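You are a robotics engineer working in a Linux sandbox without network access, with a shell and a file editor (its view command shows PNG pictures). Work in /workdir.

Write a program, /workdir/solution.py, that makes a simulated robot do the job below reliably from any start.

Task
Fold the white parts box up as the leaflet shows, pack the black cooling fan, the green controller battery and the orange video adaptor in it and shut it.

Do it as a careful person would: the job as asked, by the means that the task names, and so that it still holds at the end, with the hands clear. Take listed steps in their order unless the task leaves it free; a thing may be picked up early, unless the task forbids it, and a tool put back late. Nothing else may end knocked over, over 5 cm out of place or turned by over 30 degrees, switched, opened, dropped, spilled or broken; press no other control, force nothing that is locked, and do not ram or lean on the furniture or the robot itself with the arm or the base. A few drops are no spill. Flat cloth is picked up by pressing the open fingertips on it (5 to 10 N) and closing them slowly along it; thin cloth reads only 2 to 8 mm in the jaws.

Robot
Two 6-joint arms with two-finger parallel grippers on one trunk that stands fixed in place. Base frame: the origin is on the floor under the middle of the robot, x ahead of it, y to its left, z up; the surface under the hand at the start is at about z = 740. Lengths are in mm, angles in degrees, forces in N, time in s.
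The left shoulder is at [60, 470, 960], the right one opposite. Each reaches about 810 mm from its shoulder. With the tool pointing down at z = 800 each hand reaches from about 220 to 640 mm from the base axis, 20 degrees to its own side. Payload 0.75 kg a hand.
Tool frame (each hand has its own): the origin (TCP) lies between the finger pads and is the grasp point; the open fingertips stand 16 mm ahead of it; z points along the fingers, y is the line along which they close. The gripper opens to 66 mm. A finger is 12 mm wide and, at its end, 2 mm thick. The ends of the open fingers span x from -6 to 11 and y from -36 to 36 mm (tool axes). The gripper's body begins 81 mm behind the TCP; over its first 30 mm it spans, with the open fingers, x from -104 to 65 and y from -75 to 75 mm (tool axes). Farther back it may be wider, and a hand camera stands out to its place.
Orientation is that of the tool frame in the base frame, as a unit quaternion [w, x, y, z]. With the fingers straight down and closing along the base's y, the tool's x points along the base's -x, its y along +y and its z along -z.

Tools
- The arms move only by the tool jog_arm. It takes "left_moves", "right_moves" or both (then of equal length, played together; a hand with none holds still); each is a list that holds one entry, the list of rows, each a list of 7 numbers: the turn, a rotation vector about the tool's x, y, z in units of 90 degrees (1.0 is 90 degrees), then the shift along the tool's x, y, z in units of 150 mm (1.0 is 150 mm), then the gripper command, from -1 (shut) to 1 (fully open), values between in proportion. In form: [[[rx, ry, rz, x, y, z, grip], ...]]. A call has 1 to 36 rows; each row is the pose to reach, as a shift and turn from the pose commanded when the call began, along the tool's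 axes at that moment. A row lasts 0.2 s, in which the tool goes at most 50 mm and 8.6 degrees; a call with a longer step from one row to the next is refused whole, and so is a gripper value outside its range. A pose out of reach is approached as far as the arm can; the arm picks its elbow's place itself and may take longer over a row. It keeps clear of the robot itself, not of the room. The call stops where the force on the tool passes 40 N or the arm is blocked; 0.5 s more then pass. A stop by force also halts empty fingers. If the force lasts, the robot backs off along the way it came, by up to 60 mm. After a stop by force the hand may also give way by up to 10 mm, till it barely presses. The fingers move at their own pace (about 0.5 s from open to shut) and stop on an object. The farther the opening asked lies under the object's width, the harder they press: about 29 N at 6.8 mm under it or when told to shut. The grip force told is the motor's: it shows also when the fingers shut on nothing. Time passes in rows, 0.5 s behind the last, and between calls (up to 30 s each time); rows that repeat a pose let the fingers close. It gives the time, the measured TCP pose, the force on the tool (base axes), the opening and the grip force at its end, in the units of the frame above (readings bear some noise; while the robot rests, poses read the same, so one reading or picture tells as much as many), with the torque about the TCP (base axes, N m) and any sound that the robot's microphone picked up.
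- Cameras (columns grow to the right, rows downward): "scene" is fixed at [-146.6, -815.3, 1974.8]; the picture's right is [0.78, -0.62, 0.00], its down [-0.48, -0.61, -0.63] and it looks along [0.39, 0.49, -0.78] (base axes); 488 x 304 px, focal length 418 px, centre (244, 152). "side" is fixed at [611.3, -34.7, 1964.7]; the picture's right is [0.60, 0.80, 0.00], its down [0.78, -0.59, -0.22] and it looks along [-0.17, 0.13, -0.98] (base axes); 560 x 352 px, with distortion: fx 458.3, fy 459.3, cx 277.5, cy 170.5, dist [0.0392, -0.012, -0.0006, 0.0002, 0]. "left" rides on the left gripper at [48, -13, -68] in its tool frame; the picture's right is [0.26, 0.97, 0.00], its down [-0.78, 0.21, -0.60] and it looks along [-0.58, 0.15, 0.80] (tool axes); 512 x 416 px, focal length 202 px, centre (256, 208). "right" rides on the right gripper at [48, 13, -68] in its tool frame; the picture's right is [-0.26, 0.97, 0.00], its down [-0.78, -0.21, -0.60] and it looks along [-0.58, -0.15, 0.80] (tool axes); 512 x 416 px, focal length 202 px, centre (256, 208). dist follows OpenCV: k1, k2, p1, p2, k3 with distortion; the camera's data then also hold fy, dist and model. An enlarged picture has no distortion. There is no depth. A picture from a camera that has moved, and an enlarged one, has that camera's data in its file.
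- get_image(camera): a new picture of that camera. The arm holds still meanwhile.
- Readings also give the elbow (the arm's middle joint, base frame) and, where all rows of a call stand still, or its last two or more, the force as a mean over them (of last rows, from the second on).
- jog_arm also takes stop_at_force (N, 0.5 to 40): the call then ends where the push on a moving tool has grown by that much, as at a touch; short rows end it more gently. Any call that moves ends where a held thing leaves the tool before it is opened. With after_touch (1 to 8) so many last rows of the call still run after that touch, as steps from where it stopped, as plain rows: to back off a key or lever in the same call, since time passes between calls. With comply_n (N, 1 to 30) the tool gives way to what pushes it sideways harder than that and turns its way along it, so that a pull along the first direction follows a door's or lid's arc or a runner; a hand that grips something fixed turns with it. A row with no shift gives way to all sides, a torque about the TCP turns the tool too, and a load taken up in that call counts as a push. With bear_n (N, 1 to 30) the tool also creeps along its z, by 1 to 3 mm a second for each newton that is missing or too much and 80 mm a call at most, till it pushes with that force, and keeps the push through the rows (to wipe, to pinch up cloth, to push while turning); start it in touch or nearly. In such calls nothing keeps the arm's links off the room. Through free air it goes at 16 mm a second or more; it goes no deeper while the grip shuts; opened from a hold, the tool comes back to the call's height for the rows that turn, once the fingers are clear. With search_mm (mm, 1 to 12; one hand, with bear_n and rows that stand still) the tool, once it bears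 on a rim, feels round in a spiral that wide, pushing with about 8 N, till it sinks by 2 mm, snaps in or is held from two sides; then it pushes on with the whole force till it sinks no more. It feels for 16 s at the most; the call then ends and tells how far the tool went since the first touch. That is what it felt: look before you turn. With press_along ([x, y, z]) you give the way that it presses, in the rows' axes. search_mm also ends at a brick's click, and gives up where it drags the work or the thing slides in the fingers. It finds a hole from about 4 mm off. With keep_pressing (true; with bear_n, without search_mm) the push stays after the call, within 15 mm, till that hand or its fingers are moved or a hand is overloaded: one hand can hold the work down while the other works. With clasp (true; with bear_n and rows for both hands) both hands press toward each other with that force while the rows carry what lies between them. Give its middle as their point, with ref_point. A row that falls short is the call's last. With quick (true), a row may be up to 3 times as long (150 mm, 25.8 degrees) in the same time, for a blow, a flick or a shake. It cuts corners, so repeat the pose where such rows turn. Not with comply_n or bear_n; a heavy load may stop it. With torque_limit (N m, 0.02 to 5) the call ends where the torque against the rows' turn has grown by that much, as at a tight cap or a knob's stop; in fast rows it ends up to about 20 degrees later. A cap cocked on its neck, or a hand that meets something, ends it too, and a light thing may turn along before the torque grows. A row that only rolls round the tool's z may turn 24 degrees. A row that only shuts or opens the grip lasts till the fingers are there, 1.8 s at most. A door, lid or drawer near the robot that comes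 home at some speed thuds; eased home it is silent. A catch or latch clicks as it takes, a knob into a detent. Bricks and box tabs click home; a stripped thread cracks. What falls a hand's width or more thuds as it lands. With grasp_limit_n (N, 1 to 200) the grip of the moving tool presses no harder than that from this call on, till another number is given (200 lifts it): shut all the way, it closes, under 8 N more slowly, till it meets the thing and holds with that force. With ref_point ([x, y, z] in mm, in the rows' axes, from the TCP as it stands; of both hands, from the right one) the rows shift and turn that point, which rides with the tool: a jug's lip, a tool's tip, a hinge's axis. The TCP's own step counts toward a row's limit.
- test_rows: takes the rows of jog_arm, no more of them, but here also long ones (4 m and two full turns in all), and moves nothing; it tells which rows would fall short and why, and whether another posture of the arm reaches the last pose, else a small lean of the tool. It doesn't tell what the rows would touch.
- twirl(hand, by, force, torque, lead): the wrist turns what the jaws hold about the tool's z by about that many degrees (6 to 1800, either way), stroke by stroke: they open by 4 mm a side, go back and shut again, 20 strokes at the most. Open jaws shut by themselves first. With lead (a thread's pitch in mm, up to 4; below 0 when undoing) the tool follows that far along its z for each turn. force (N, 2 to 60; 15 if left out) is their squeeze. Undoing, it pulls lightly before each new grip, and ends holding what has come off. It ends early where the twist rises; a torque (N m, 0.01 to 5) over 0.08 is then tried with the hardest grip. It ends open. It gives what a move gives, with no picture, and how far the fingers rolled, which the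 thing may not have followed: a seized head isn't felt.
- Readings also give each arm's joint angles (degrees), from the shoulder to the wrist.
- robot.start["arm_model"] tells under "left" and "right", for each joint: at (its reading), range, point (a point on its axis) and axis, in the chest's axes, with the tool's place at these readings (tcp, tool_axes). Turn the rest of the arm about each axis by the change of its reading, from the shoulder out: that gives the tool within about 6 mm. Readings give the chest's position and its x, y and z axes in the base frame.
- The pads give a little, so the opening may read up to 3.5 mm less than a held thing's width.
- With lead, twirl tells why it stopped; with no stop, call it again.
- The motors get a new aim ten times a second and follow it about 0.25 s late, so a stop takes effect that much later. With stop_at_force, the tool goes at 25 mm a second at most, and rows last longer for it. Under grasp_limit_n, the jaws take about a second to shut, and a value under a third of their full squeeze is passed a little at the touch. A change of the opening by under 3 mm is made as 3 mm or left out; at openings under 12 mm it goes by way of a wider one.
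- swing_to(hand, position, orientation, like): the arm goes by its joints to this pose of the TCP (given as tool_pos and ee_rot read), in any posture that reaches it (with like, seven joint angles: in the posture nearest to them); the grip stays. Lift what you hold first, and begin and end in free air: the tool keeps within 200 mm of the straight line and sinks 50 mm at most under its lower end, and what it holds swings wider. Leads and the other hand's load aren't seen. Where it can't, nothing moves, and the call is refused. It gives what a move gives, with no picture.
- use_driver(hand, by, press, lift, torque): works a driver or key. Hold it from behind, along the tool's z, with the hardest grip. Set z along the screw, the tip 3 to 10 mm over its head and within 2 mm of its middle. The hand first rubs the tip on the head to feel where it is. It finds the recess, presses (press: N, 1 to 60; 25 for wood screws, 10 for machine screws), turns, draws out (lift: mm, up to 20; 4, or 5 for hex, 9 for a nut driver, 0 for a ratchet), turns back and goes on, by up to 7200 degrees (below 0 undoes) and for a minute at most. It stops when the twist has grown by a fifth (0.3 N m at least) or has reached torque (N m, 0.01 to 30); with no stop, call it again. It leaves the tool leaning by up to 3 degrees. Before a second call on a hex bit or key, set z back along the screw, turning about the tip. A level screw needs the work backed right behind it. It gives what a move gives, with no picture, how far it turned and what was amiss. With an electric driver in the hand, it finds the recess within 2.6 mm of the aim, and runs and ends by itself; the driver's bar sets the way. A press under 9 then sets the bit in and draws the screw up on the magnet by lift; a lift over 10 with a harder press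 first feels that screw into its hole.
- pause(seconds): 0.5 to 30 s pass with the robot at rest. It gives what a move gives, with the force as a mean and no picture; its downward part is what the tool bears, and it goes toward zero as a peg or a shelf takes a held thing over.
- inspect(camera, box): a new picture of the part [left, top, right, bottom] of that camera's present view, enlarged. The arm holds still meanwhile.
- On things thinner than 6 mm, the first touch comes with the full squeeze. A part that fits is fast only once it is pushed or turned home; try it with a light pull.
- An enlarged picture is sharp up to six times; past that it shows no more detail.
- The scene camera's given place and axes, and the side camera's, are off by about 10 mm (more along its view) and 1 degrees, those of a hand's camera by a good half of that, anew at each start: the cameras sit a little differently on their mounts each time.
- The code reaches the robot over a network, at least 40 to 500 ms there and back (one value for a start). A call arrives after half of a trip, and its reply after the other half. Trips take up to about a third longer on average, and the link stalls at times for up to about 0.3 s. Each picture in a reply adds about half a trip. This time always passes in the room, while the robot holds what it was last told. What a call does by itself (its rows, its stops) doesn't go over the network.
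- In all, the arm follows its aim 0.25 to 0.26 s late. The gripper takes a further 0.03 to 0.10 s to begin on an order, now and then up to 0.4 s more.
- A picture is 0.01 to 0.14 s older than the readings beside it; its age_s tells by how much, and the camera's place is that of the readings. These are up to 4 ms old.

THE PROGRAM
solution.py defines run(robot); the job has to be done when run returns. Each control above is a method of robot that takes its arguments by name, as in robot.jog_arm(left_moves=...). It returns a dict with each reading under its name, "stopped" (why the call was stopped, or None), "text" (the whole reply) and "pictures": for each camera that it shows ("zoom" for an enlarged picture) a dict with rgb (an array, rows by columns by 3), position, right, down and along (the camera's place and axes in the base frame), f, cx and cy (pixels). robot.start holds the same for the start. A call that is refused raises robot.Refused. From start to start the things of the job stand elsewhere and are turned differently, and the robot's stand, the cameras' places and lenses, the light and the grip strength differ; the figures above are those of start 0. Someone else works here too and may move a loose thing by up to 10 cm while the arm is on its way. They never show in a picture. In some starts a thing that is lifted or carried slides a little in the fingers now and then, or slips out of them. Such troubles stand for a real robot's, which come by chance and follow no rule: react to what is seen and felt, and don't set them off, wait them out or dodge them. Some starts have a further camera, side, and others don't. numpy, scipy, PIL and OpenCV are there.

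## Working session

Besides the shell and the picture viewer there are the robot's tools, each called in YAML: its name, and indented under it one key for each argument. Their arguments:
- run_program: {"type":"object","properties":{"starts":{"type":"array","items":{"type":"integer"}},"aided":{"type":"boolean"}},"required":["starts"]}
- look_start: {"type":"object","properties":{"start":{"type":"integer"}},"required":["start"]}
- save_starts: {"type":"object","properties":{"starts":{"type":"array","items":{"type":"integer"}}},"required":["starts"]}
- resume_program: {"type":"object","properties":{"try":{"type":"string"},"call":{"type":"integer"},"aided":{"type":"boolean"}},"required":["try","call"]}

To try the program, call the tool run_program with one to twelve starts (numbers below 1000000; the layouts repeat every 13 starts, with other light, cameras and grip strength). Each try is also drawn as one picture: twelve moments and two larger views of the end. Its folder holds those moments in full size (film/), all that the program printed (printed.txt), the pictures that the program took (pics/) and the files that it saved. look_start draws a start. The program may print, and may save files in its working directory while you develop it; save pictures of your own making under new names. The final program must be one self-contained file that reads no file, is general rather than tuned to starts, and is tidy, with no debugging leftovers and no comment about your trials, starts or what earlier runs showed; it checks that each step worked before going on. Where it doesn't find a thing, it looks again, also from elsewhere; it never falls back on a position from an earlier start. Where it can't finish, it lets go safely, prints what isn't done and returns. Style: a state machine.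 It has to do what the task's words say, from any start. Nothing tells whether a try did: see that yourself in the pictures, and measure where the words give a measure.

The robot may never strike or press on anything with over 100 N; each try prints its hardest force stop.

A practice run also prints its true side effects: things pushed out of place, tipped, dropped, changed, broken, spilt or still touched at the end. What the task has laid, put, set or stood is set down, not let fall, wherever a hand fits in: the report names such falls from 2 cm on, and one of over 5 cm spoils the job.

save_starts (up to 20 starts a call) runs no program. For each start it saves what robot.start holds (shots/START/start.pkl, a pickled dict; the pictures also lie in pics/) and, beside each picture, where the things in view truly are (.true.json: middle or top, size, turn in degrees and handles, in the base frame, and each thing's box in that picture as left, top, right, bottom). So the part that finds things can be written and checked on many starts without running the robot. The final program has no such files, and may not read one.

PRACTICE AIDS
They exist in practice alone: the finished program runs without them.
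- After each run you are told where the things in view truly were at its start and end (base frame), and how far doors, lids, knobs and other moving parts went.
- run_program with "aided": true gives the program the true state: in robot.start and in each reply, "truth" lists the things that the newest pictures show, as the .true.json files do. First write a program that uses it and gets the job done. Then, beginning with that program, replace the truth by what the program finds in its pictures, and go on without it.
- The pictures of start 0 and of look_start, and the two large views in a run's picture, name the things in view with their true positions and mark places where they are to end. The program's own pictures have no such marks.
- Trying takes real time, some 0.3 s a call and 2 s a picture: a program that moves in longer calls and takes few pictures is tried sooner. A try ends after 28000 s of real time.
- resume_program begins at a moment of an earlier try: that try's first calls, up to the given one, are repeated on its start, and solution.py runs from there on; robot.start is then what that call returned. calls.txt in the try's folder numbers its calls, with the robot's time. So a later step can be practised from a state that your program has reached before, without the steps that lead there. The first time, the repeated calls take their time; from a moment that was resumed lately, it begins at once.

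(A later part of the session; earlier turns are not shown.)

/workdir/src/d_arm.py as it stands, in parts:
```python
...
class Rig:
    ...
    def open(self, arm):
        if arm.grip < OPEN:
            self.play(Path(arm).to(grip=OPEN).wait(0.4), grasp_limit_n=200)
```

View /workdir/runs/102_start24/film.png

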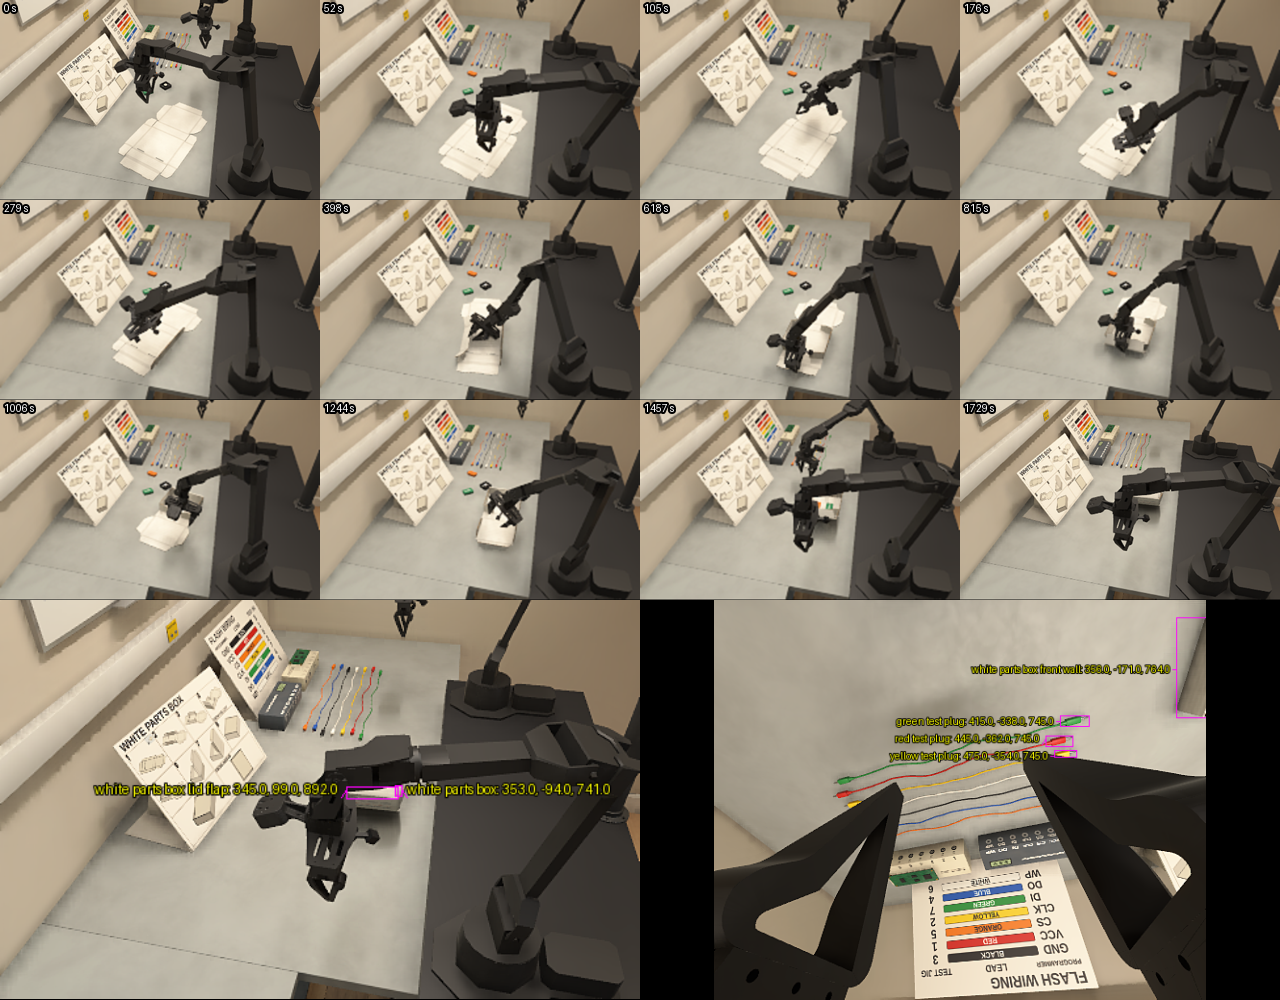

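```bash
cd /workdir; cat > tmp/pre.py <<'E'
import re,sys
for d in sys.argv[1:]:
    st={}; mx={}
    for l in open(f'runs/{d}/log.txt'):
        if 'see #' in l: continue
        if re.search(r'#\d+ ',l):
            for k,v in re.findall(r'((?:front ear|back ear|side|wing)[+-]|front|top|inner|back|lid|flap)=(-?\d+)',l): st[k]=int(v)
        if '--- shut' in l:
            print(d,{k:st.get(k) for k in ['side+','side-','back ear+','back ear-','wing+','wing-','flap','back','lid']},end=' ')
        if ' over:' in l:
            print('over lid',st['lid']); break
    else: print()
E
python3 tmp/pre.py 102_start{13,14,15,16,17,18,19,20,22,24,25}; cat src/g_fold.py
```

```text
102_start13 {'side+': 89, 'side-': 89, 'back ear+': 89, 'back ear-': 84, 'wing+': 88, 'wing-': 86, 'flap': 67, 'back': 38, 'lid': 10} over lid 67
102_start14 {'side+': 88, 'side-': 89, 'back ear+': 84, 'back ear-': 84, 'wing+': 86, 'wing-': 86, 'flap': 81, 'back': 37, 'lid': 5} over lid 67
102_start15 {'side+': 89, 'side-': 89, 'back ear+': 84, 'back ear-': 83, 'wing+': 91, 'wing-': 81, 'flap': 86, 'back': 36, 'lid': 10} over lid 43
102_start16 {'side+': 88, 'side-': 89, 'back ear+': 84, 'back ear-': 84, 'wing+': 90, 'wing-': 84, 'flap': 61, 'back': 38, 'lid': 9} over lid 67
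102_start17 {'side+': 89, 'side-': 89, 'back ear+': 84, 'back ear-': 84, 'wing+': 93, 'wing-': 84, 'flap': 79, 'back': 38, 'lid': 10} over lid 66
102_start18 {'side+': 89, 'side-': 89, 'back ear+': 83, 'back ear-': 84, 'wing+': 91, 'wing-': 80, 'flap': 72, 'back': 38, 'lid': 10} over lid 43
102_start19 {'side+': 89, 'side-': 89, 'back ear+': 88, 'back ear-': 84, 'wing+': 87, 'wing-': 86, 'flap': 59, 'back': 38, 'lid': 10} over lid 66
102_start20 {'side+': 89, 'side-': 89, 'back ear+': 89, 'back ear-': 84, 'wing+': 92, 'wing-': 86, 'flap': 87, 'back': 38, 'lid': 9} over lid 66
102_start22 {'side+': 89, 'side-': 89, 'back ear+': 84, 'back ear-': 84, 'wing+': 88, 'wing-': 85, 'flap': 62, 'back': 36, 'lid': 10} over lid 67
102_start24 {'side+': 88, 'side-': 89, 'back ear+': 84, 'back ear-': 84, 'wing+': 91, 'wing-': 81, 'flap': 80, 'back': 38, 'lid': 10} over lid 43
102_start25 {'side+': 89, 'side-': 89, 'back ear+': 84, 'back ear-': 84, 'wing+': 86, 'wing-': 82, 'flap': 58, 'back': 36, 'lid': 8} over lid 43


# ---------------------------------------------------------------- folding at a crease that lies on the table

INNER, OUTER = -1, 1        # the finger toward the middle of the box, and the other one
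FLARE = 0.08                # a finger's inner face leans outward by this slope
CRANK = 42.0                # the most that the hand leans over the box
DRAW = 0.25
STEEP = 32.0                # from this angle on, a flap's edge slides up a closing finger
LENGTHS = {'side+': 44.5, 'side-': 44.5, 'wing+': 37.1, 'wing-': 37.1, 'flap': 36.5,
           'front': 45.1, 'top': 6.7, 'inner': 42.6}


class Crease:
    """A crease that lies on the table, as a frame to work in: outward from it, and height. A positive tilt leans the
    hand over the box."""

    def __init__(self, box, name, hand=1, aside=0.0):
        _, crease, way, _ = PANELS[name]
        self.box, self.name, self.hand = box, name, hand
        self.angle = max(0, box.folded(name))
        self.room = 27.0 if self.angle < 50 else LENGTHS[name]      # how far inside the crease a finger pins the card
        if name == 'inner':
            self.room = 3.5 if self.angle < STEEP else 29.0
        self.out = box.axes @ (*way, 0)
        self.origin = box.at(*crease) + np.cross(Z, self.out) * aside

    def at(self, out, height):
        return self.origin + self.out * out + Z * height

    def axes(self, tilt):
        return frame(self.out * sin(tilt) - Z * cos(tilt), self.hand * (self.out * cos(tilt) + Z * sin(tilt)))

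    def finger(self, which, opening):
        return TIP + Y * self.hand * which * opening / 2

    def pose(self, which, place, tilt, opening):
        """The hand's pose that has the tip of that finger at the place."""
        return place + self.axes(tilt) @ (TIP - self.finger(which, opening)), self.axes(tilt)

    def profile(self, angle):
        """The outer face of what hangs on the crease, folded by that angle: points (outward, height)."""
        riders = {name: self.box.angle[name] for name in ('top', 'inner') if self.name == 'front'}
        start, heading, points = vec(0, CARD / 2), 0.0, []
        for name, bend in {self.name: angle, **riders}.items():
            heading += bend
            way, face = vec(cos(heading), sin(heading)), vec(sin(heading), -cos(heading)) * CARD / 2
            points += [start + face + way * length for length in np.linspace(0, LENGTHS[name], 90)]
            start = start + way * LENGTHS[name]
        return np.array(points)

    def seen_by_hand(self, angle, inside, tilt):
        """With the inner fingertip on the card so far inside the crease: for each point of the profile the opening
        at which the outer finger meets it, and how far up that finger."""
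        points = self.profile(angle) - (-inside, CARD)
        up = points @ (-sin(tilt), cos(tilt))
        return points @ (cos(tilt), sin(tilt)) - FLARE * np.maximum(up, 0), up

    def opening(self, angle, inside, tilt):
        across, up = self.seen_by_hand(angle, inside, tilt)
        return across[up >= min(0, up.max() - 1)].max()

    def rolling(self, inside, tilt, most):
        """The angles, tilts and openings by which the flap goes up without sliding on the outer finger."""
        across, up = self.seen_by_hand(self.angle, inside, tilt)
        point, tilts = across.argmax(), np.arange(tilt, most + 0.1, 0.5)
        steps = []
        for angle in np.arange(self.angle, 180, 2.0):
            seen = np.array([self.seen_by_hand(angle, inside, now) for now in tilts])[:, :, point]
            best = np.abs(seen[:, 1] - up[point]).argmin()
            steps.append((angle, tilts[best], seen[best, 0]))
            if best == len(tilts) - 1 or angle - tilts[best] > 70:
                break
        return np.array(steps)


def flap_job(rig, name):
    def poses(hand):
        crease = Crease(Box(0, 0, 0), name, hand)
        steps = ((18, 95, 0, OPEN), (18, 0, -5, OPEN), (18, 0, CRANK / 2, OPEN), (18, 0, CRANK, 55), (27, 0, CRANK, 15))
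        return in_box_axes(crease.pose(INNER, crease.at(-inside, height), *rest) for inside, height, *rest in steps)

    return [[Way(arm, hand, poses(hand)) for arm in rig.arms for hand in (1, -1)]]


def heel(tilt):
    """How high a fingertip's inner edge stands when the finger leans on the card by that tilt."""
    return Z * 2.6 * (max(tilt, 0) / 45) ** 2.6


def come_down(rig, arm, crease, out, height, tilt, opening):
    """Brings the outer fingertip down to that place from above the flap."""
    above = crease.profile(crease.angle)[:, 1].max() + 14
    rig.play(Path(arm).to(*crease.pose(OUTER, crease.at(out, above), tilt, opening), grip=opening)
             .to(*crease.pose(OUTER, crease.at(out, height), tilt, opening), speed=70))


def land_level(rig, arm, crease):
    """Sets the open fingers down, one on the card and one just over the table outside its edge, and levels them by
    touch. Gives the hand's tilt."""
    inner, outer, level = crease.finger(INNER, OPEN), crease.finger(OUTER, OPEN), -np.degrees(CARD / OPEN)
    profile = crease.profile(crease.angle)
    out = profile[:, 0].max() + 4
    come_down(rig, arm, crease, out, 6, level - 2, OPEN)
    if crease.name == 'front':
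        out = (profile[:, 0] - FLARE * profile[:, 1]).max()
        rig.go(arm, *crease.pose(OUTER, crease.at(out - 1, 6), level - 2, OPEN), rows=2)
    rig.play(Path(arm).by(-6 * Z, speed=25).to(push=-14 * Z).wait(0.2))
    table = arm.at(outer)[2] - TABLE
    rig.play(Path(arm).to(*crease.pose(OUTER, crease.at(out, table + 2.3), level + 2, OPEN), rows=3).wait(0.2))
    card = arm.at(inner)[2] - TABLE
    tilt = np.degrees((table + 0.2 - card) / OPEN)
    for _ in range(3):
        rig.play(Path(arm).to(*crease.pose(INNER, crease.at(out - OPEN, card), tilt, OPEN), rows=2))
        gap = arm.at(outer)[2] - arm.at(inner)[2] + card - table
        if abs(gap - 0.15) < 0.2:
            break
        tilt -= np.degrees((gap - 0.15) / OPEN)
    rig.note('level', table, card - CARD, 'gap', gap)
    if crease.name == 'inner':
        opening = LENGTHS['inner'] + crease.room
        tilt *= OPEN / opening
        rig.play(Path(arm).to(grip=OPEN - 8).to(*crease.pose(INNER, crease.at(-crease.room, card), tilt, opening), grip=opening,
                                                 push=-9 * Z, rows=6).wait(0.4))
        rig.log('drawn', arm); rig.slip(arm, crease)
    return tilt


def land(rig, arm, crease):
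    """Sets the hand down astride the raised flap, its inner finger on the card. The outer finger nudges the flap
    first, which lines the box up with the hand. Gives how far inside the crease the inner finger stands."""
    profile = crease.profile(crease.angle)
    edge = (profile[:, 0] - FLARE * profile[:, 1]).max() + 0.3
    opening = min(OPEN, edge + crease.room)
    come_down(rig, arm, crease, profile[:, 0].max() + 7, CARD + 3, 0, min(OPEN, opening + 20))
    rig.play(Path(arm).to(*crease.pose(OUTER, crease.at(edge - 4, CARD + 3), 0, opening), grip=opening, rows=4))
    crease.origin += crease.out * ((arm.at(crease.finger(OUTER, opening)) - crease.origin) @ crease.out - edge)
    rig.log('nudged', arm); rig.slip(arm, crease)
    rig.play(Path(arm).to(*crease.pose(OUTER, crease.at(edge, CARD), 0, opening), rows=2).to(push=-14 * Z))
    rig.play(Path(arm).by(Z * np.clip((arm.at() - arm.goal())[2], -2, 2)))
    return opening - edge


def bearing(crease, tilt):
    """The push on the pinning finger. A leaning finger slips, so the hand then draws the box inward too, and the
    table's friction holds it against the other finger."""
    return -(18 + tilt / 8) * (Z + crease.out * np.clip(tilt / 50, 0, 0.1 if crease.name == 'inner' else DRAW))


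def let_go(rig, arm, crease):
    """Lets the flap spring back against the opening hand, and lifts the hand off."""
    first, tilt = arm.opening, np.degrees(np.arcsin(arm.axes[:, 2] @ crease.out))
    pin = arm.at(crease.finger(INNER, first)) - heel(tilt)
    path = Path(arm).to(grip=first).to(*crease.pose(INNER, pin + heel(tilt), tilt, first), push=-8 * Z)
    for share in np.linspace(0, 1, 7)[1:]:
        now, opening = tilt + (min(tilt, 15) - tilt) * share, first + (OPEN - first) * min(1, 1.3 * share)
        path.to(*crease.pose(INNER, pin + heel(now), now, opening), grip=opening)
    rig.play(path.by(Z * 75, push=np.zeros(3)), grasp_limit_n=200)
    rig.log('released', arm)


def scoop(rig, arm, crease, squeeze, seconds):
    """Lifts a flap that lies low: one finger pins the card, and the other takes the flap's edge up by friction as
    the hand leans over."""
    tilt = 0.0
    if crease.angle < 9:
        tilt = land_level(rig, arm, crease)
    else:
        land(rig, arm, crease)
    pinning = crease.finger(INNER, arm.grip)
    rig.play(Path(arm).to(push=bearing(crease, 0)).to(grip=0), grasp_limit_n=squeeze)
    rig.log('closed', arm)
    if crease.name == 'front':
        crease.box.angle['inner'] = max(crease.box.angle['inner'], 88 - crease.box.angle['top'])
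    inside = arm.opening + 1 - crease.opening(crease.angle, 0, -3)
    if inside > 0:
        pin = arm.at(crease.finger(INNER, arm.opening))
        pin[2], path = arm.goal(pinning)[2], Path(arm)
        steps = crease.rolling(inside, tilt, CRANK)
        for now in np.linspace(tilt, steps[-1, 1], int((steps[-1, 1] - tilt) / 4) + 2)[1:]:
            opening = np.interp(now, steps[:, 1], steps[:, 2])
            path.to(*crease.pose(INNER, pin + heel(now), now, opening), push=bearing(crease, now))
        rig.play(path.wait(seconds))
        rig.note('planned', steps[-1], 'inside', inside); rig.slip(arm, crease)
        rig.log('cranked', arm)
    let_go(rig, arm, crease)


def fold_over(rig, arm, crease, goal, most, seconds):
    """Folds a flap that stands well off the table on to the goal: one finger pins the card, and the other closes on
    the flap while the hand leans over, to that tilt at most. It leans early, so that it pushes far from the crease."""
    inside = land(rig, arm, crease)
    pin, path = arm.goal(crease.finger(INNER, arm.grip)), Path(arm).to(push=bearing(crease, 0))
    for angle in np.linspace(crease.angle, goal, int((goal - crease.angle) / 5) + 4):
        tilt = np.interp(angle - min(goal, most + 78), (-55, 0), (0, most))
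        opening = crease.opening(angle, inside, tilt)
        path.to(*crease.pose(INNER, pin + heel(tilt), tilt, opening), grip=opening - 1.5, push=bearing(crease, tilt))
    with contextlib.suppress(Stopped):
        rig.play(path.wait(0.6))
    rig.note('planned', goal, 'inside', inside, 'w', opening)
    rig.log('folded', arm); rig.slip(arm, crease)
    rig.pause(seconds)
    let_go(rig, arm, crease)


def fold_top(rig, arm, crease):
    """Folds the stiff crease of the wall's narrow top: one finger pins the front wall, and the other presses on the
    foot of the raised inner wall and takes it up and over by friction, stroke by stroke."""
    inside = land(rig, arm, crease)
    pin, path = arm.goal(crease.finger(INNER, arm.grip)), Path(arm).to(push=-26 * (Z + 0.1 * crease.out))
    for opening in np.linspace(arm.grip, inside + 3, 8)[1:]:
        path.to(*crease.pose(INNER, pin, -2.5, opening), grip=opening)
    rig.play(path.to(grip=inside - 7).wait(0.8), grasp_limit_n=10)
    first = arm.opening
    pin[:2] = arm.at(crease.finger(INNER, first))[:2]
    for stroke, squeeze in enumerate((13, 16, 16)):
        if stroke:
            path = Path(arm).to(*crease.pose(INNER, pin + heel(tilt), tilt, first + 1), grip=first + 1, rows=3)
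            rig.play(path.to(*crease.pose(INNER, pin, -2, first + 1), rows=2))
        for rise in (-1, 1, 3, 5, 6.5, 7):
            opening = max(arm.opening - 1, 12)
            tilt = np.degrees(np.arcsin(rise / opening))
            rig.play(Path(arm).to(*crease.pose(INNER, pin + heel(tilt), tilt, opening), grip=first - 15.5, rows=2), grasp_limit_n=squeeze)
        rig.pause(1)
        rig.note('first', first)
        rig.log('folded', arm)
        if stroke and arm.opening < first - 10.5:
            break
    let_go(rig, arm, crease)


def fold_flap(rig, name, goal, lean, later):
    """One stroke toward folding a flap so far that it rests where it should; tells whether it went to the goal."""
    (arm, hand, *_), = stage(rig, flap_job(rig, name), later)
    rig.park(rig.other(arm))
    crease = Crease(rig.box, name, hand)
    hover(rig, arm, crease.at(10, 95), crease.axes(0))
    crease = Crease(rig.box.placed(*rig.box.place), name, hand)
    rig.log(f'--- {name} {arm.name} {hand} at {crease.angle:.0f}')
    whole = crease.angle >= (50 if goal > 110 and name != 'inner' else STEEP)
    highest = 0.66 * goal + 6 if whole else 76
    rig.doubts = {name: (max(0, crease.angle - 20), highest), **({'inner': rig.box.folded('inner') + vec(-8, 10)} if name == 'front' else {})}
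    if crease.angle < STEEP:
        scoop(rig, arm, crease, *((11, 1) if crease.angle < 9 else (8, 4)))
    elif name == 'inner':
        fold_top(rig, arm, crease)
    else:
        fold_over(rig, arm, crease, *((goal, lean, 2) if whole else (105, 24, 1)))
    if name == 'inner':
        rig.box.angle['top'] = 58.0 if whole else crease.angle / 7
    rig.box.fold(name, highest - 18 if crease.angle >= STEEP else crease.angle + 20)
    survey(rig, arm)
    return whole
```

```bash
cd /workdir; for s in 13 14 15 16 17 18 19 20 22 24 25; do echo "== $s"; awk '/--- wing/ {f=1} /--- flap|--- raise/ {f=0} f' runs/102_start$s/log.txt | grep -E -e "--- wing|folded|see #[0-9]+ n|MISHAP|!!|planned 1[45]" | sed -e 's/  */ /g; s/\[ /[/g; s/front ear/fe/g; s/back ear/be/g; s/, 74[012]\]/]/' | awk '/--- wing/ {hd=$0; next} /planned/ {print hd; p=$0; on=2; next} on>0 {print "    " $0 (on==2? " ::" p : ""); on--}' | cut -c1-190; done
```

```text
== 13
1046s #368 --- wing- left 1 at 70: [354, 58] -16 
    1059s #373 folded: [356, 57] -16 wing-=148 | l e[-1.3 1.6 -1.7] F[-12 4 12] w17.2 g0.1 ::1059s planned 148 inside 37.1 w 20.6
    1072s see #377 n417 0.80 d[-2.8 0. ] 0.5 wing-=86-0 
== 14
1203s #460 --- wing- left 1 at 67: [417, 5] 5 
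    1215s #465 folded: [418, 5] 5 wing-=149 | l e[-0.1 1.4 -0.9] F[-8 0 16] w18.5 g0.0 ::1215s planned 148 inside 37.1 w 20.6
    1226s see #469 n457 0.87 d[0.7 0.6] 0.2 wing-=86-1 
1298s #495 --- wing+ left 1 at 60: [409, 7] 6 
    1310s #500 folded: [406, 6] 7 wing+=149 | l e[-1.8 0.3 -1.2] F[10 -1 21] w19.2 g0.1 ::1310s planned 148 inside 37.1 w 20.6
    1320s see #504 n405 0.90 d[0.7 -0.3] -0.1 wing+=86-0 
== 15
1613s #648 --- wing- left 1 at 64: [389, 42] -16 
    1624s #653 folded: [394, 37] -20 wing-=121 | l e[-0.4 1.1 -1.2] F[-14 6 11] w18.7 g0.0 ::1624s planned 148 inside 37.1 w 20.6
    1635s see #657 n427 0.86 d[0.8 0.5] 0.1 wing-=68-0 
1660s #666 --- wing- left 1 at 67: [388, 45] -10 
    1671s #671 folded: [398, 39] -17 wing-=108 | l e[-0.1 3.4 -1.1] F[-13 6 12] w16.6 g0.0 ::1671s planned 151 inside 37.1 w 19.1
    1682s see #675 n369 0.93 d[0.6 -0.1] -0.1 wing-=68-0 
1688s #677 --- wing- left 1 at 68: [400, 39] -17 
    1700s #682 folded: [404, 32] -22 wing-=116 | l e[0.1 0.7 0.9] F[-14 6 5] w16.4 g1.1 ::1700s planned 154 inside 37.1 w 17.6
    1710s see #686 n341 0.78 d[1.1 0.5] -0.3 wing-=68-0 REJECTED ['wing-']
1739s #697 --- wing- left 1 at 67: [402, 32] -5 
    1750s #702 folded: [407, 33] -7 wing-=146 | l e[-1.3 3. -1.1] F[-12 4 14] w15.1 g0.0 ::1750s planned 154 inside 37.1 w 17.6
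    1759s see #706 n403 0.87 d[0.2 0.6] -0.4 wing-=81-0 
== 16
1319s #447 --- wing+ left 1 at 58: [396, 15] 2 
    1333s #452 folded: [393, 15] 3 wing+=154 | l e[-3.5 -0.4 -2.4] F[7 0 18] w17.1 g0.0 ::1333s planned 148 inside 37.1 w 20.6
    1342s see #456 n334 0.83 d[0.2 1. ] 0.1 wing+=90-1 
1445s #491 --- wing- left 1 at 69: [423, 35] -7 
    1458s #496 folded: [425, 34] -8 wing-=144 | l e[-2.5 0.8 -1.5] F[-14 5 12] w17.4 g0.1 ::1458s planned 148 inside 37.1 w 20.6
    1469s see #500 n476 0.81 d[0.1 0.3] 0.3 wing-=84-0 
== 17
1260s #472 --- wing- left 1 at 58: [367, 10] -21 
    1276s #481 folded: [375, 0] -28 wing-=102 | l e[0.4 1.1 -1. ] F[-4 2 4] w17.7 g2.1 ::1276s planned 148 inside 37.1 w 20.6
    1286s see #485 n372 0.87 d[4.3 0.9] 0.1 wing-=60-0 REJECTED ['wing-']
1316s #496 --- wing- left 1 at 60: [387, 10] -6 
    1328s #501 folded: [390, 11] -7 wing-=147 | l e[-1. 3.1 -1.3] F[-12 5 12] w17.1 g0.1 ::1328s planned 151 inside 37.1 w 19.1
    1339s see #505 n522 0.87 d[4.1 -0.3] 0.7 wing-=84-0 
== 18
989s #383 --- wing- left 1 at 70: [397, 23] -10 
    1000s #388 folded: [399, 23] -12 wing-=139 | l e[-2.3 1.1 -1.5] F[-8 3 12] w18.5 g0.1 ::1000s planned 148 inside 37.1 w 20.6
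    1010s see #392 n402 0.81 d[0.7 -0.1] 0.0 wing-=78+0 
1016s #394 --- wing- left 1 at 78: [402, 23] -12 
    1027s #399 folded: [406, 21] -13 wing-=141 | l e[-1.1 1.2 -0.9] F[-14 6 9] w16.6 g0.9 ::1027s planned 151 inside 37.1 w 19.1
    1037s see #403 n415 0.83 d[-0.8 0.2] -0.7 wing-=80-0 
1041s #405 --- wing- left 1 at 79: [407, 22] -13 
    1053s #410 folded: [414, 16] -19 wing-=117 | l e[0.8 2.1 -1. ] F[-13 7 7] w15.5 g0.0 ::1053s planned 154 inside 37.1 w 17.6
    1067s see #414 n441 0.82 d[0. 0.2] -0.4 wing-=80-1 
1168s #457 --- wing+ left 1 at 59: [371, 9] 11 
    1180s #462 folded: [365, 9] 12 be-=80 wing+=147 | l e[-3.6 1.9 -2.2] F[7 2 19] w16.6 g0.0 ::1180s planned 148 inside 37.1 w 20.6
    1190s see #466 n497 0.85 d[-0.5 0.4] -0.1 wing+=82-0 
1195s #468 --- wing+ left 1 at 81: [360, 10] 12 
    1206s #473 folded: [359, 9] 13 wing+=158 | l e[-3.3 0.1 -2.3] F[6 2 18] w14.8 g0.1 ::1206s planned 151 inside 37.1 w 19.1
    1216s see #477 n467 0.83 d[-0.6 -0.1] -0.0 wing+=91-1 
== 19
1026s #404 --- wing- left 1 at 68: [388, -2] 0 
    1038s #409 folded: [388, -1] 0 wing-=149 | l e[-1.1 1.4 -0.8] F[-12 3 14] w18.2 g0.1 ::1038s planned 148 inside 37.1 w 20.6
    1046s see #413 n327 0.86 d[-1.5 1. ] 0.1 wing-=86+0 
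1139s #444 --- wing+ left 1 at 57: [381, 1] 2 
    1151s #449 folded: [378, 1] 3 wing+=153 | l e[-2.4 1.3 -1.7] F[8 -2 19] w16.0 g0.0 ::1151s planned 148 inside 37.1 w 20.6
    1162s see #453 n522 0.83 d[-0.7 0.6] 0.4 wing+=87-1 
== 20
1262s #503 --- wing- left 1 at 69: [354, 29] -21 
    1273s #508 folded: [359, 24] -25 wing-=120 | l e[-1. 1.1 -1.2] F[-12 7 11] w18.9 g0.2 ::1273s planned 148 inside 37.1 w 20.6
    1283s see #512 n464 0.77 d[0. 0.7] -0.5 wing-=70-1 
1288s #514 --- wing- left 1 at 69: [361, 24] -24 
    1299s #519 folded: [367, 13] -32 wing-=96 | l e[0.8 -0.2 5.4] F[-12 8 10] w18.6 g2.6 ::1299s planned 151 inside 37.1 w 19.1
    1310s see #523 n435 0.81 d[0.1 0.7] -0.3 wing-=70-0 
1342s #535 --- wing- left 1 at 69: [343, 31] -20 
    1353s #540 folded: [346, 29] -21 wing-=149 | l e[-1. 1.3 -1.1] F[-12 7 11] w16.2 g0.1 ::1353s planned 154 inside 37.1 w 17.6
    1363s see #544 n354 0.76 d[0.8 0.7] 0.6 inner=179-6 wing-=86-1 
== 22
1060s #404 --- wing+ left 1 at 61: [360, 4] -8 
    1071s #409 folded: [358, 4] -7 wing+=154 | l e[-3.3 -0.5 -1.9] F[6 -1 18] w17.2 g0.0 ::1071s planned 148 inside 37.1 w 20.6
    1080s see #413 n508 0.85 d[-0.2 0.4] -0.8 wing+=88-0 
1178s #449 --- wing- left 1 at 68: [359, 25] -22 
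    1190s #454 folded: [361, 23] -23 wing-=141 | l e[-1.3 0.7 -0.4] F[-13 7 9] w18.3 g1.0 ::1190s planned 148 inside 37.1 w 20.6
    1200s see #458 n377 0.85 d[-0.5 -1.2] 0.1 wing-=81-1 
1205s #460 --- wing- left 1 at 80: [364, 23] -23 
    1217s #465 folded: [366, 21] -24 wing-=145 | l e[-1.2 0.9 -0.4] F[-11 6 8] w17.6 g1.0 ::1217s planned 151 inside 37.1 w 19.1
    1227s see #469 n468 0.83 d[0.7 -0.8] 0.3 wing-=85-1 
== 24
1044s #395 --- wing- left 1 at 70: [363, 14] -17 
    1055s #400 folded: [367, 12] -19 wing-=134 | l e[-1.2 1.9 -1.1] F[-12 6 11] w18.0 g1.0 ::1055s planned 148 inside 37.1 w 20.6
    1066s see #404 n410 0.77 d[0.5 -0.2] -0.9 wing-=78+0 
1073s #406 --- wing- left 1 at 79: [370, 12] -18 
    1084s #411 folded: [373, 9] -21 wing-=138 | l e[-0.7 1.5 -0.5] F[-12 6 10] w16.9 g1.3 ::1084s planned 151 inside 37.1 w 19.1
    1094s see #415 n362 0.76 d[0.9 -0.1] -0.8 wing-=81-1 
== 25
1355s #483 --- wing+ left 1 at 60: [368, 30] -3 
    1368s #488 folded: [363, 31] -2 wing+=147 | l e[-2.5 2.7 -2. ] F[7 0 20] w17.0 g0.0 ::1368s planned 148 inside 37.1 w 20.6
    1379s see #492 n386 0.84 d[0.1 -0.1] -0.0 wing+=82-1 
1385s #494 --- wing+ left 1 at 82: [358, 33] -1 
    1398s #499 folded: [353, 34] 0 wing+=153 | l e[-2.6 0.4 -2.3] F[8 -1 18] w15.9 g0.1 ::1398s planned 151 inside 37.1 w 19.1
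    1409s see #503 n473 0.84 d[1.1 -0.7] 0.6 wing+=86-1 
1507s #536 --- wing- left 1 at 70: [357, 36] -21 
    1520s #541 folded: [360, 34] -23 be-=82 wing-=139 | l e[-1.4 0.8 -0.7] F[-14 7 11] w19.2 g0.2 ::1520s planned 148 inside 37.1 w 20.6
    1531s see #545 n497 0.83 d[1.2 -0.5] 0.7 wing-=82-0 
1537s #547 --- wing- left 1 at 81: [363, 34] -23 
    1551s #552 folded: [370, 25] -29 wing-=110 | l e[-0.3 0.9 -1.1] F[0 0 7] w17.8 g0.0 ::1551s planned 151 inside 37.1 w 19.1
    1562s see #556 n396 0.84 d[1.3 -0.4] 0.8 wing-=82-1 
```

```bash
cd /workdir; for s in 13 14 16 17 19 20 22; do echo "== $s"; awk '/--- shut/ {f=1} f' runs/102_start$s/log.txt | grep -E -e "entered|down|see #[0-9]+ n|!!" | sed -e 's/  */ /g; s/\[ /[/g; s/front ear/fe/g; s/back ear/be/g; s/, 74[012]\]/]/' | head -8 | cut -c1-150; done; echo; for s in 14 15 20; do echo "== $s";  awk '/--- flap/ {f=1} /--- raise/ {f=0} f' runs/102_start$s/log.txt | grep -E -e "--- flap|folded|cranked|closed|see #[0-9]+ n|MISHAP|!!" | sed -e 's/  */ /g; s/\[ /[/g; s/front ear/fe/g; s/back ear/be/g; s/, 74[012]\]/]/' | cut -c1-150; done
```

```text
== 13
1501s #526 entered: [348, 30] 1 flap=110 | l e[6.2 0.4 11.5] F[-7 14 21] w51.2 g2.3 || e[-2.7 1.7 -0.7] F[4 0 9]
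1504s #528 down 176 57.5: [344, 18] 1 be-=89 back=86 lid=85 flap=91 | l e[1.2 -3.6 4.5] F[-3 3 7] w50.4 g0.1
1505s #529 down 178 56.0: [344, 18] 1 lid=87 | l e[1.3 -4. 5.3] F[-1 0 6] w50.4 g0.7
1507s #530 down 180 52.4: [344, 18] 1 lid=90 flap=88 | l e[1.3 -3.9 3.9] F[-5 5 6] w50.4 g0.4
1508s #531 down 182 50.4: [344, 18] 1 lid=92 | l e[1.3 -4.1 4.2] F[-4 3 6] w50.4 g0.1
1522s see #536 n284 0.80 d[-1.5 1.2] 0.3 side-=89+4 be-=89-6 back=87+1 lid=93-0 
== 14
1601s #618 entered: [374, -33] 0 top=83 inner=96 back=89 lid=74 | l e[6. 1. 10.6] F[-8 14 16] w50.3 g1.4 || e[0.4 0.5 -0. ] F[1 -3 11]
1604s #620 down 176 57.2: [368, -44] 0 back=87 lid=87 flap=90 | l e[-0.7 -4.1 4.2] F[-5 5 6] w50.0 g0.1
1605s #621 down 178 56.3: [368, -44] 0 | l e[-0.5 -4.2 5.5] F[-2 2 7] w50.0 g0.6
1607s #622 down 180 54.1: [368, -44] 0 lid=90 | l e[-0.9 -4.4 5.6] F[-2 2 5] w50.0 g0.3
1608s #623 down 182 52.4: [368, -44] 0 flap=88 | l e[-0.6 -4.8 6.2] F[-4 4 6] w50.0 g0.5
1609s #624 down 184 50.3: [368, -44] 0 lid=93 wing+=88 wing-=88 | l e[-0.6 -5.5 6.4] F[-2 3 8] w50.0 g0.2
1625s see #629 n336 0.77 d[-1.6 3.2] -0.4 back=87+2 lid=94-2 flap=85+5 
== 16
1879s #652 entered: [365, -22] -1 inner=97 | l e[5.7 0.7 11.5] F[-9 18 20] w50.8 g3.4 || e[-2.2 0.5 -2.1] F[3 -2 9]
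1883s #654 down 176 58.8: [363, -30] -1 be-=89 top=83 back=86 lid=84 flap=91 | l e[2.1 -3.7 5.8] F[-4 4 7] w49.9 g0.0
1885s #655 down 178 55.4: [363, -30] -1 lid=88 | l e[1.9 -3.9 4.6] F[-4 5 7] w49.9 g0.1
1886s #656 down 180 53.1: [363, -30] -1 lid=90 flap=89 | l e[1.8 -4.1 4.6] F[-4 3 6] w49.9 g0.1
1888s #657 down 182 51.9: [363, -30] -1 | l e[1.9 -4.3 5.6] F[-1 3 7] w49.9 g0.2
1889s #658 down 184 50.0: [363, -30] -1 lid=93 flap=87 | l e[1.9 -5. 6.1] F[-1 4 8] w49.9 g0.4
1904s see #663 n315 0.66 d[4.5 6.2] 0.7 side+=89+7 be-=89-6 back=87+6 lid=93-5 wing-=88+5 REJECTED []
1919s see #665 n377 0.73 d[2.5 4.9] 0.5 side+=89+7 be+=90-7 be-=89-5 back=87+4 lid=93-4 wing-=88+4 flap=86+4 WRONG
== 17
1618s #620 entered: [367, -32] -1 lid=77 | l e[4.7 -0.5 5.9] F[-6 10 10] w50.2 g0.3 || e[2.6 -0.4 0.2] F[0 -4 14]
1621s #622 down 176 57.2: [367, -32] -1 be-=90 top=80 inner=99 lid=82 flap=95 | l e[4.6 -0.8 4.1] F[-4 5 6] w49.9 g0.1
1622s #623 down 178 55.5: [367, -32] -1 lid=84 | l e[4.7 -1.4 4.8] F[0 3 6] w50.2 g0.6
1623s #624 down 180 51.7: [367, -32] -1 lid=88 flap=92 | l e[4.3 -1.3 3.2] F[-4 6 6] w49.9 g0.0
1624s #625 down 182 50.9: [367, -32] -1 | l e[4.3 -1.5 4.6] F[-2 3 6] w49.9 g0.7
1626s #626 down 184 49.9: [367, -32] -1 lid=90 wing-=88 | l e[4.6 -2.6 6. ] F[1 1 6] w50.2 g0.0
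1639s see #631 n327 0.86 d[5.6 -0.5] 0.5 be+=90-7 be-=90-7 inner=179-5 back=90-0 lid=90+0 WRONG
== 19
1441s #572 entered: [375, -48] 3 be-=90 lid=70 flap=111 | l e[6. 0.1 11.8] F[-9 16 16] w50.2 g1.8 || e[-1.9 -0.2 -1. ] F[4 -1 8]
1444s #574 down 176 58.7: [375, -52] 3 back=86 lid=85 flap=91 | l e[4.5 -1.9 5.7] F[-3 5 6] w49.8 g0.0
1445s #575 down 178 57.0: [375, -52] 3 | l e[4.5 -2. 6.3] F[-4 6 6] w49.8 g0.1
1447s #576 down 180 54.7: [375, -52] 3 lid=89 | l e[4.4 -2.1 6.2] F[-4 4 7] w49.8 g0.2
1448s #577 down 182 53.2: [374, -52] 3 flap=89 | l e[4.3 -2.3 7. ] F[-4 5 7] w49.8 g0.2
1449s #578 down 184 50.9: [374, -52] 3 lid=92 flap=87 | l e[4.3 -2.9 7. ] F[-3 4 8] w49.8 g0.0
1450s #579 down 186 50.2: [374, -52] 3 back=88 wing-=88 | l e[4.7 -3.5 8.5] F[2 0 8] w49.8 g0.1
1464s see #584 n213 0.64 d[-0.1 4.6] -0.0 be-=90-6 front=89+5 back=87+5 lid=94-5 flap=86+4 REJECTED []
== 20
1669s #654 entered: [369, -2] -1 be-=90 lid=76 flap=107 | l e[4.6 1.2 6.7] F[-7 11 12] w49.5 g0.5 || e[1.9 -0.8 -0.3] F[2 -2 15]
1672s #656 down 176 56.4: [370, -2] -1 lid=84 flap=95 | l e[4. 0.7 3.3] F[-4 6 6] w49.5 g0.1
1673s #657 down 178 53.1: [370, -2] -1 lid=87 flap=93 | l e[4. 0.3 2.4] F[-6 8 6] w49.5 g0.0
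1674s #658 down 180 52.3: [370, -2] -1 | l e[4.2 0.3 3.8] F[-5 8 5] w49.5 g0.0
1675s #659 down 182 50.1: [370, -2] -1 lid=90 wing-=88 flap=90 | l e[4. -0. 3.9] F[-6 6 6] w49.5 g0.0
1689s see #664 n187 0.64 d[1.7 8.5] 0.5 back=53+9 lid=54-8 REJECTED []
1706s see #666 n278 0.80 d[0.3 1.5] 0.2 back=53+1 lid=54-1 
 !! #673 stopped in row 16 (left hand): the force on the tool passed its limit at 40 N F[0.1 -0.4 -0.2] [0.2 -1.1 1.4]
== 22
1499s #575 entered: [365, 8] 4 be-=89 | l e[5.4 -0. 11.8] F[-11 19 21] w50.6 g3.0 || e[-2. 0.1 -4.9] F[2 -2 9]
1502s #577 down 176 59.5: [363, 0] 5 lid=85 flap=91 | l e[2.2 -5.9 6.4] F[0 0 7] w49.7 g0.0
1504s #578 down 178 58.1: [363, 0] 5 | l e[2. -5.8 7.3] F[-3 1 6] w49.7 g0.2
1505s #579 down 180 56.5: [363, 0] 5 lid=88 | l e[2.1 -5.9 8. ] F[2 -2 6] w49.7 g0.1
1506s #580 down 182 53.6: [363, 0] 5 lid=91 flap=88 | l e[1.8 -5.4 7.3] F[0 0 7] w49.7 g0.1
1507s #581 down 184 50.6: [363, 0] 5 lid=94 flap=86 | l e[1.8 -5.8 6.6] F[-1 2 7] w49.7 g0.1
1508s #582 down 186 49.9: [363, 0] 5 | l e[1.8 -5.9 8.2] F[2 -2 7] w49.7 g0.1
1522s see #587 n216 0.72 d[0.4 -1.2] -0.8 be+=89-6 be-=89-5 back=87-0 lid=95-0 flap=85+5 

== 14
1324s #506 --- flap left 1 at 0: [402, 7] 7 
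1338s #512 closed: [403, 9] 7 | l e[-1.6 1.6 -0. ] F[2 -2 16] w59.2 g8.9
1343s #513 cranked: [404, -7] 7 flap=50 | l e[-2.2 -0.3 -4.2] F[0 3 10] w36.3 g1.4
1351s see #516 n514 0.85 d[-0.3 -0.4] 0.4 front=89+4 flap=29+0 
1356s #518 --- flap left 1 at 30: [403, -9] 7 
1368s #523 closed: [403, -12] 7 | l e[0.5 -0.1 -0.1] F[-1 1 22] w55.9 g5.7
1376s #524 cranked: [402, -14] 8 flap=143 | l e[-2.6 -2.2 -4.4] F[2 1 11] w4.4 g9.8
1386s see #527 n586 0.88 d[0.9 -0.8] 0.0 flap=81-0 
== 15
1762s #708 --- flap left 1 at 0: [409, 33] -7 
1774s #713 closed: [409, 34] -7 | l e[-1.3 -1. -0.2] F[2 -1 17] w62.4 g9.6
1779s #714 cranked: [404, 12] -7 flap=48 | l e[-3.2 -0.7 -5.3] F[-3 9 13] w33.3 g10.8
1788s see #717 n524 0.80 d[-0.3 -0.7] -0.0 front=89+4 flap=30-1 
1794s #719 --- flap left 1 at 29: [404, 13] -7 
1806s #724 closed: [404, 9] -7 | l e[0.1 -0.5 -0.1] F[-3 1 24] w56.7 g6.9
1813s #725 cranked: [399, 6] -6 flap=150 | l e[-7.4 -6.3 -5.4] F[-1 4 10] w6.2 g8.2
1820s see #728 n422 0.75 d[0.7 1.4] -0.2 flap=86-44 REJECTED ['flap']
1826s see #730 n561 0.80 d[1.1 -1.1] -0.3 flap=86-2 
== 20
1367s #546 --- flap left 1 at 0: [348, 30] -21 
1379s #551 closed: [348, 30] -21 | l e[-1.3 -1.1 -0.1] F[-4 2 21] w60.0 g11.3
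1383s #552 cranked: [337, 9] -20 flap=46 | l e[-5.4 -3.3 -5.4] F[-2 10 14] w33.6 g10.4
1391s see #555 n405 0.72 d[0.9 1. ] -0.2 inner=179-5 flap=28+0 
1399s #557 --- flap left 1 at 28: [336, 9] -20 
1410s #562 closed: [336, 6] -20 | l e[0.8 -0.7 -0.1] F[1 0 22] w58.5 g6.3
1418s #563 cranked: [330, 3] -20 flap=155 | l e[-9.1 -8.6 -7.1] F[1 2 10] w7.8 g15.0
1425s see #566 n422 0.74 d[0.3 2. ] 0.5 flap=87-51 REJECTED ['flap']
1435s see #568 n503 0.71 d[-0.3 0.4] 0.3 flap=87-50 REJECTED ['flap']
1447s see #570 n444 0.77 d[0. -0.7] 0.3 flap=87-12 REJECTED ['flap']
```

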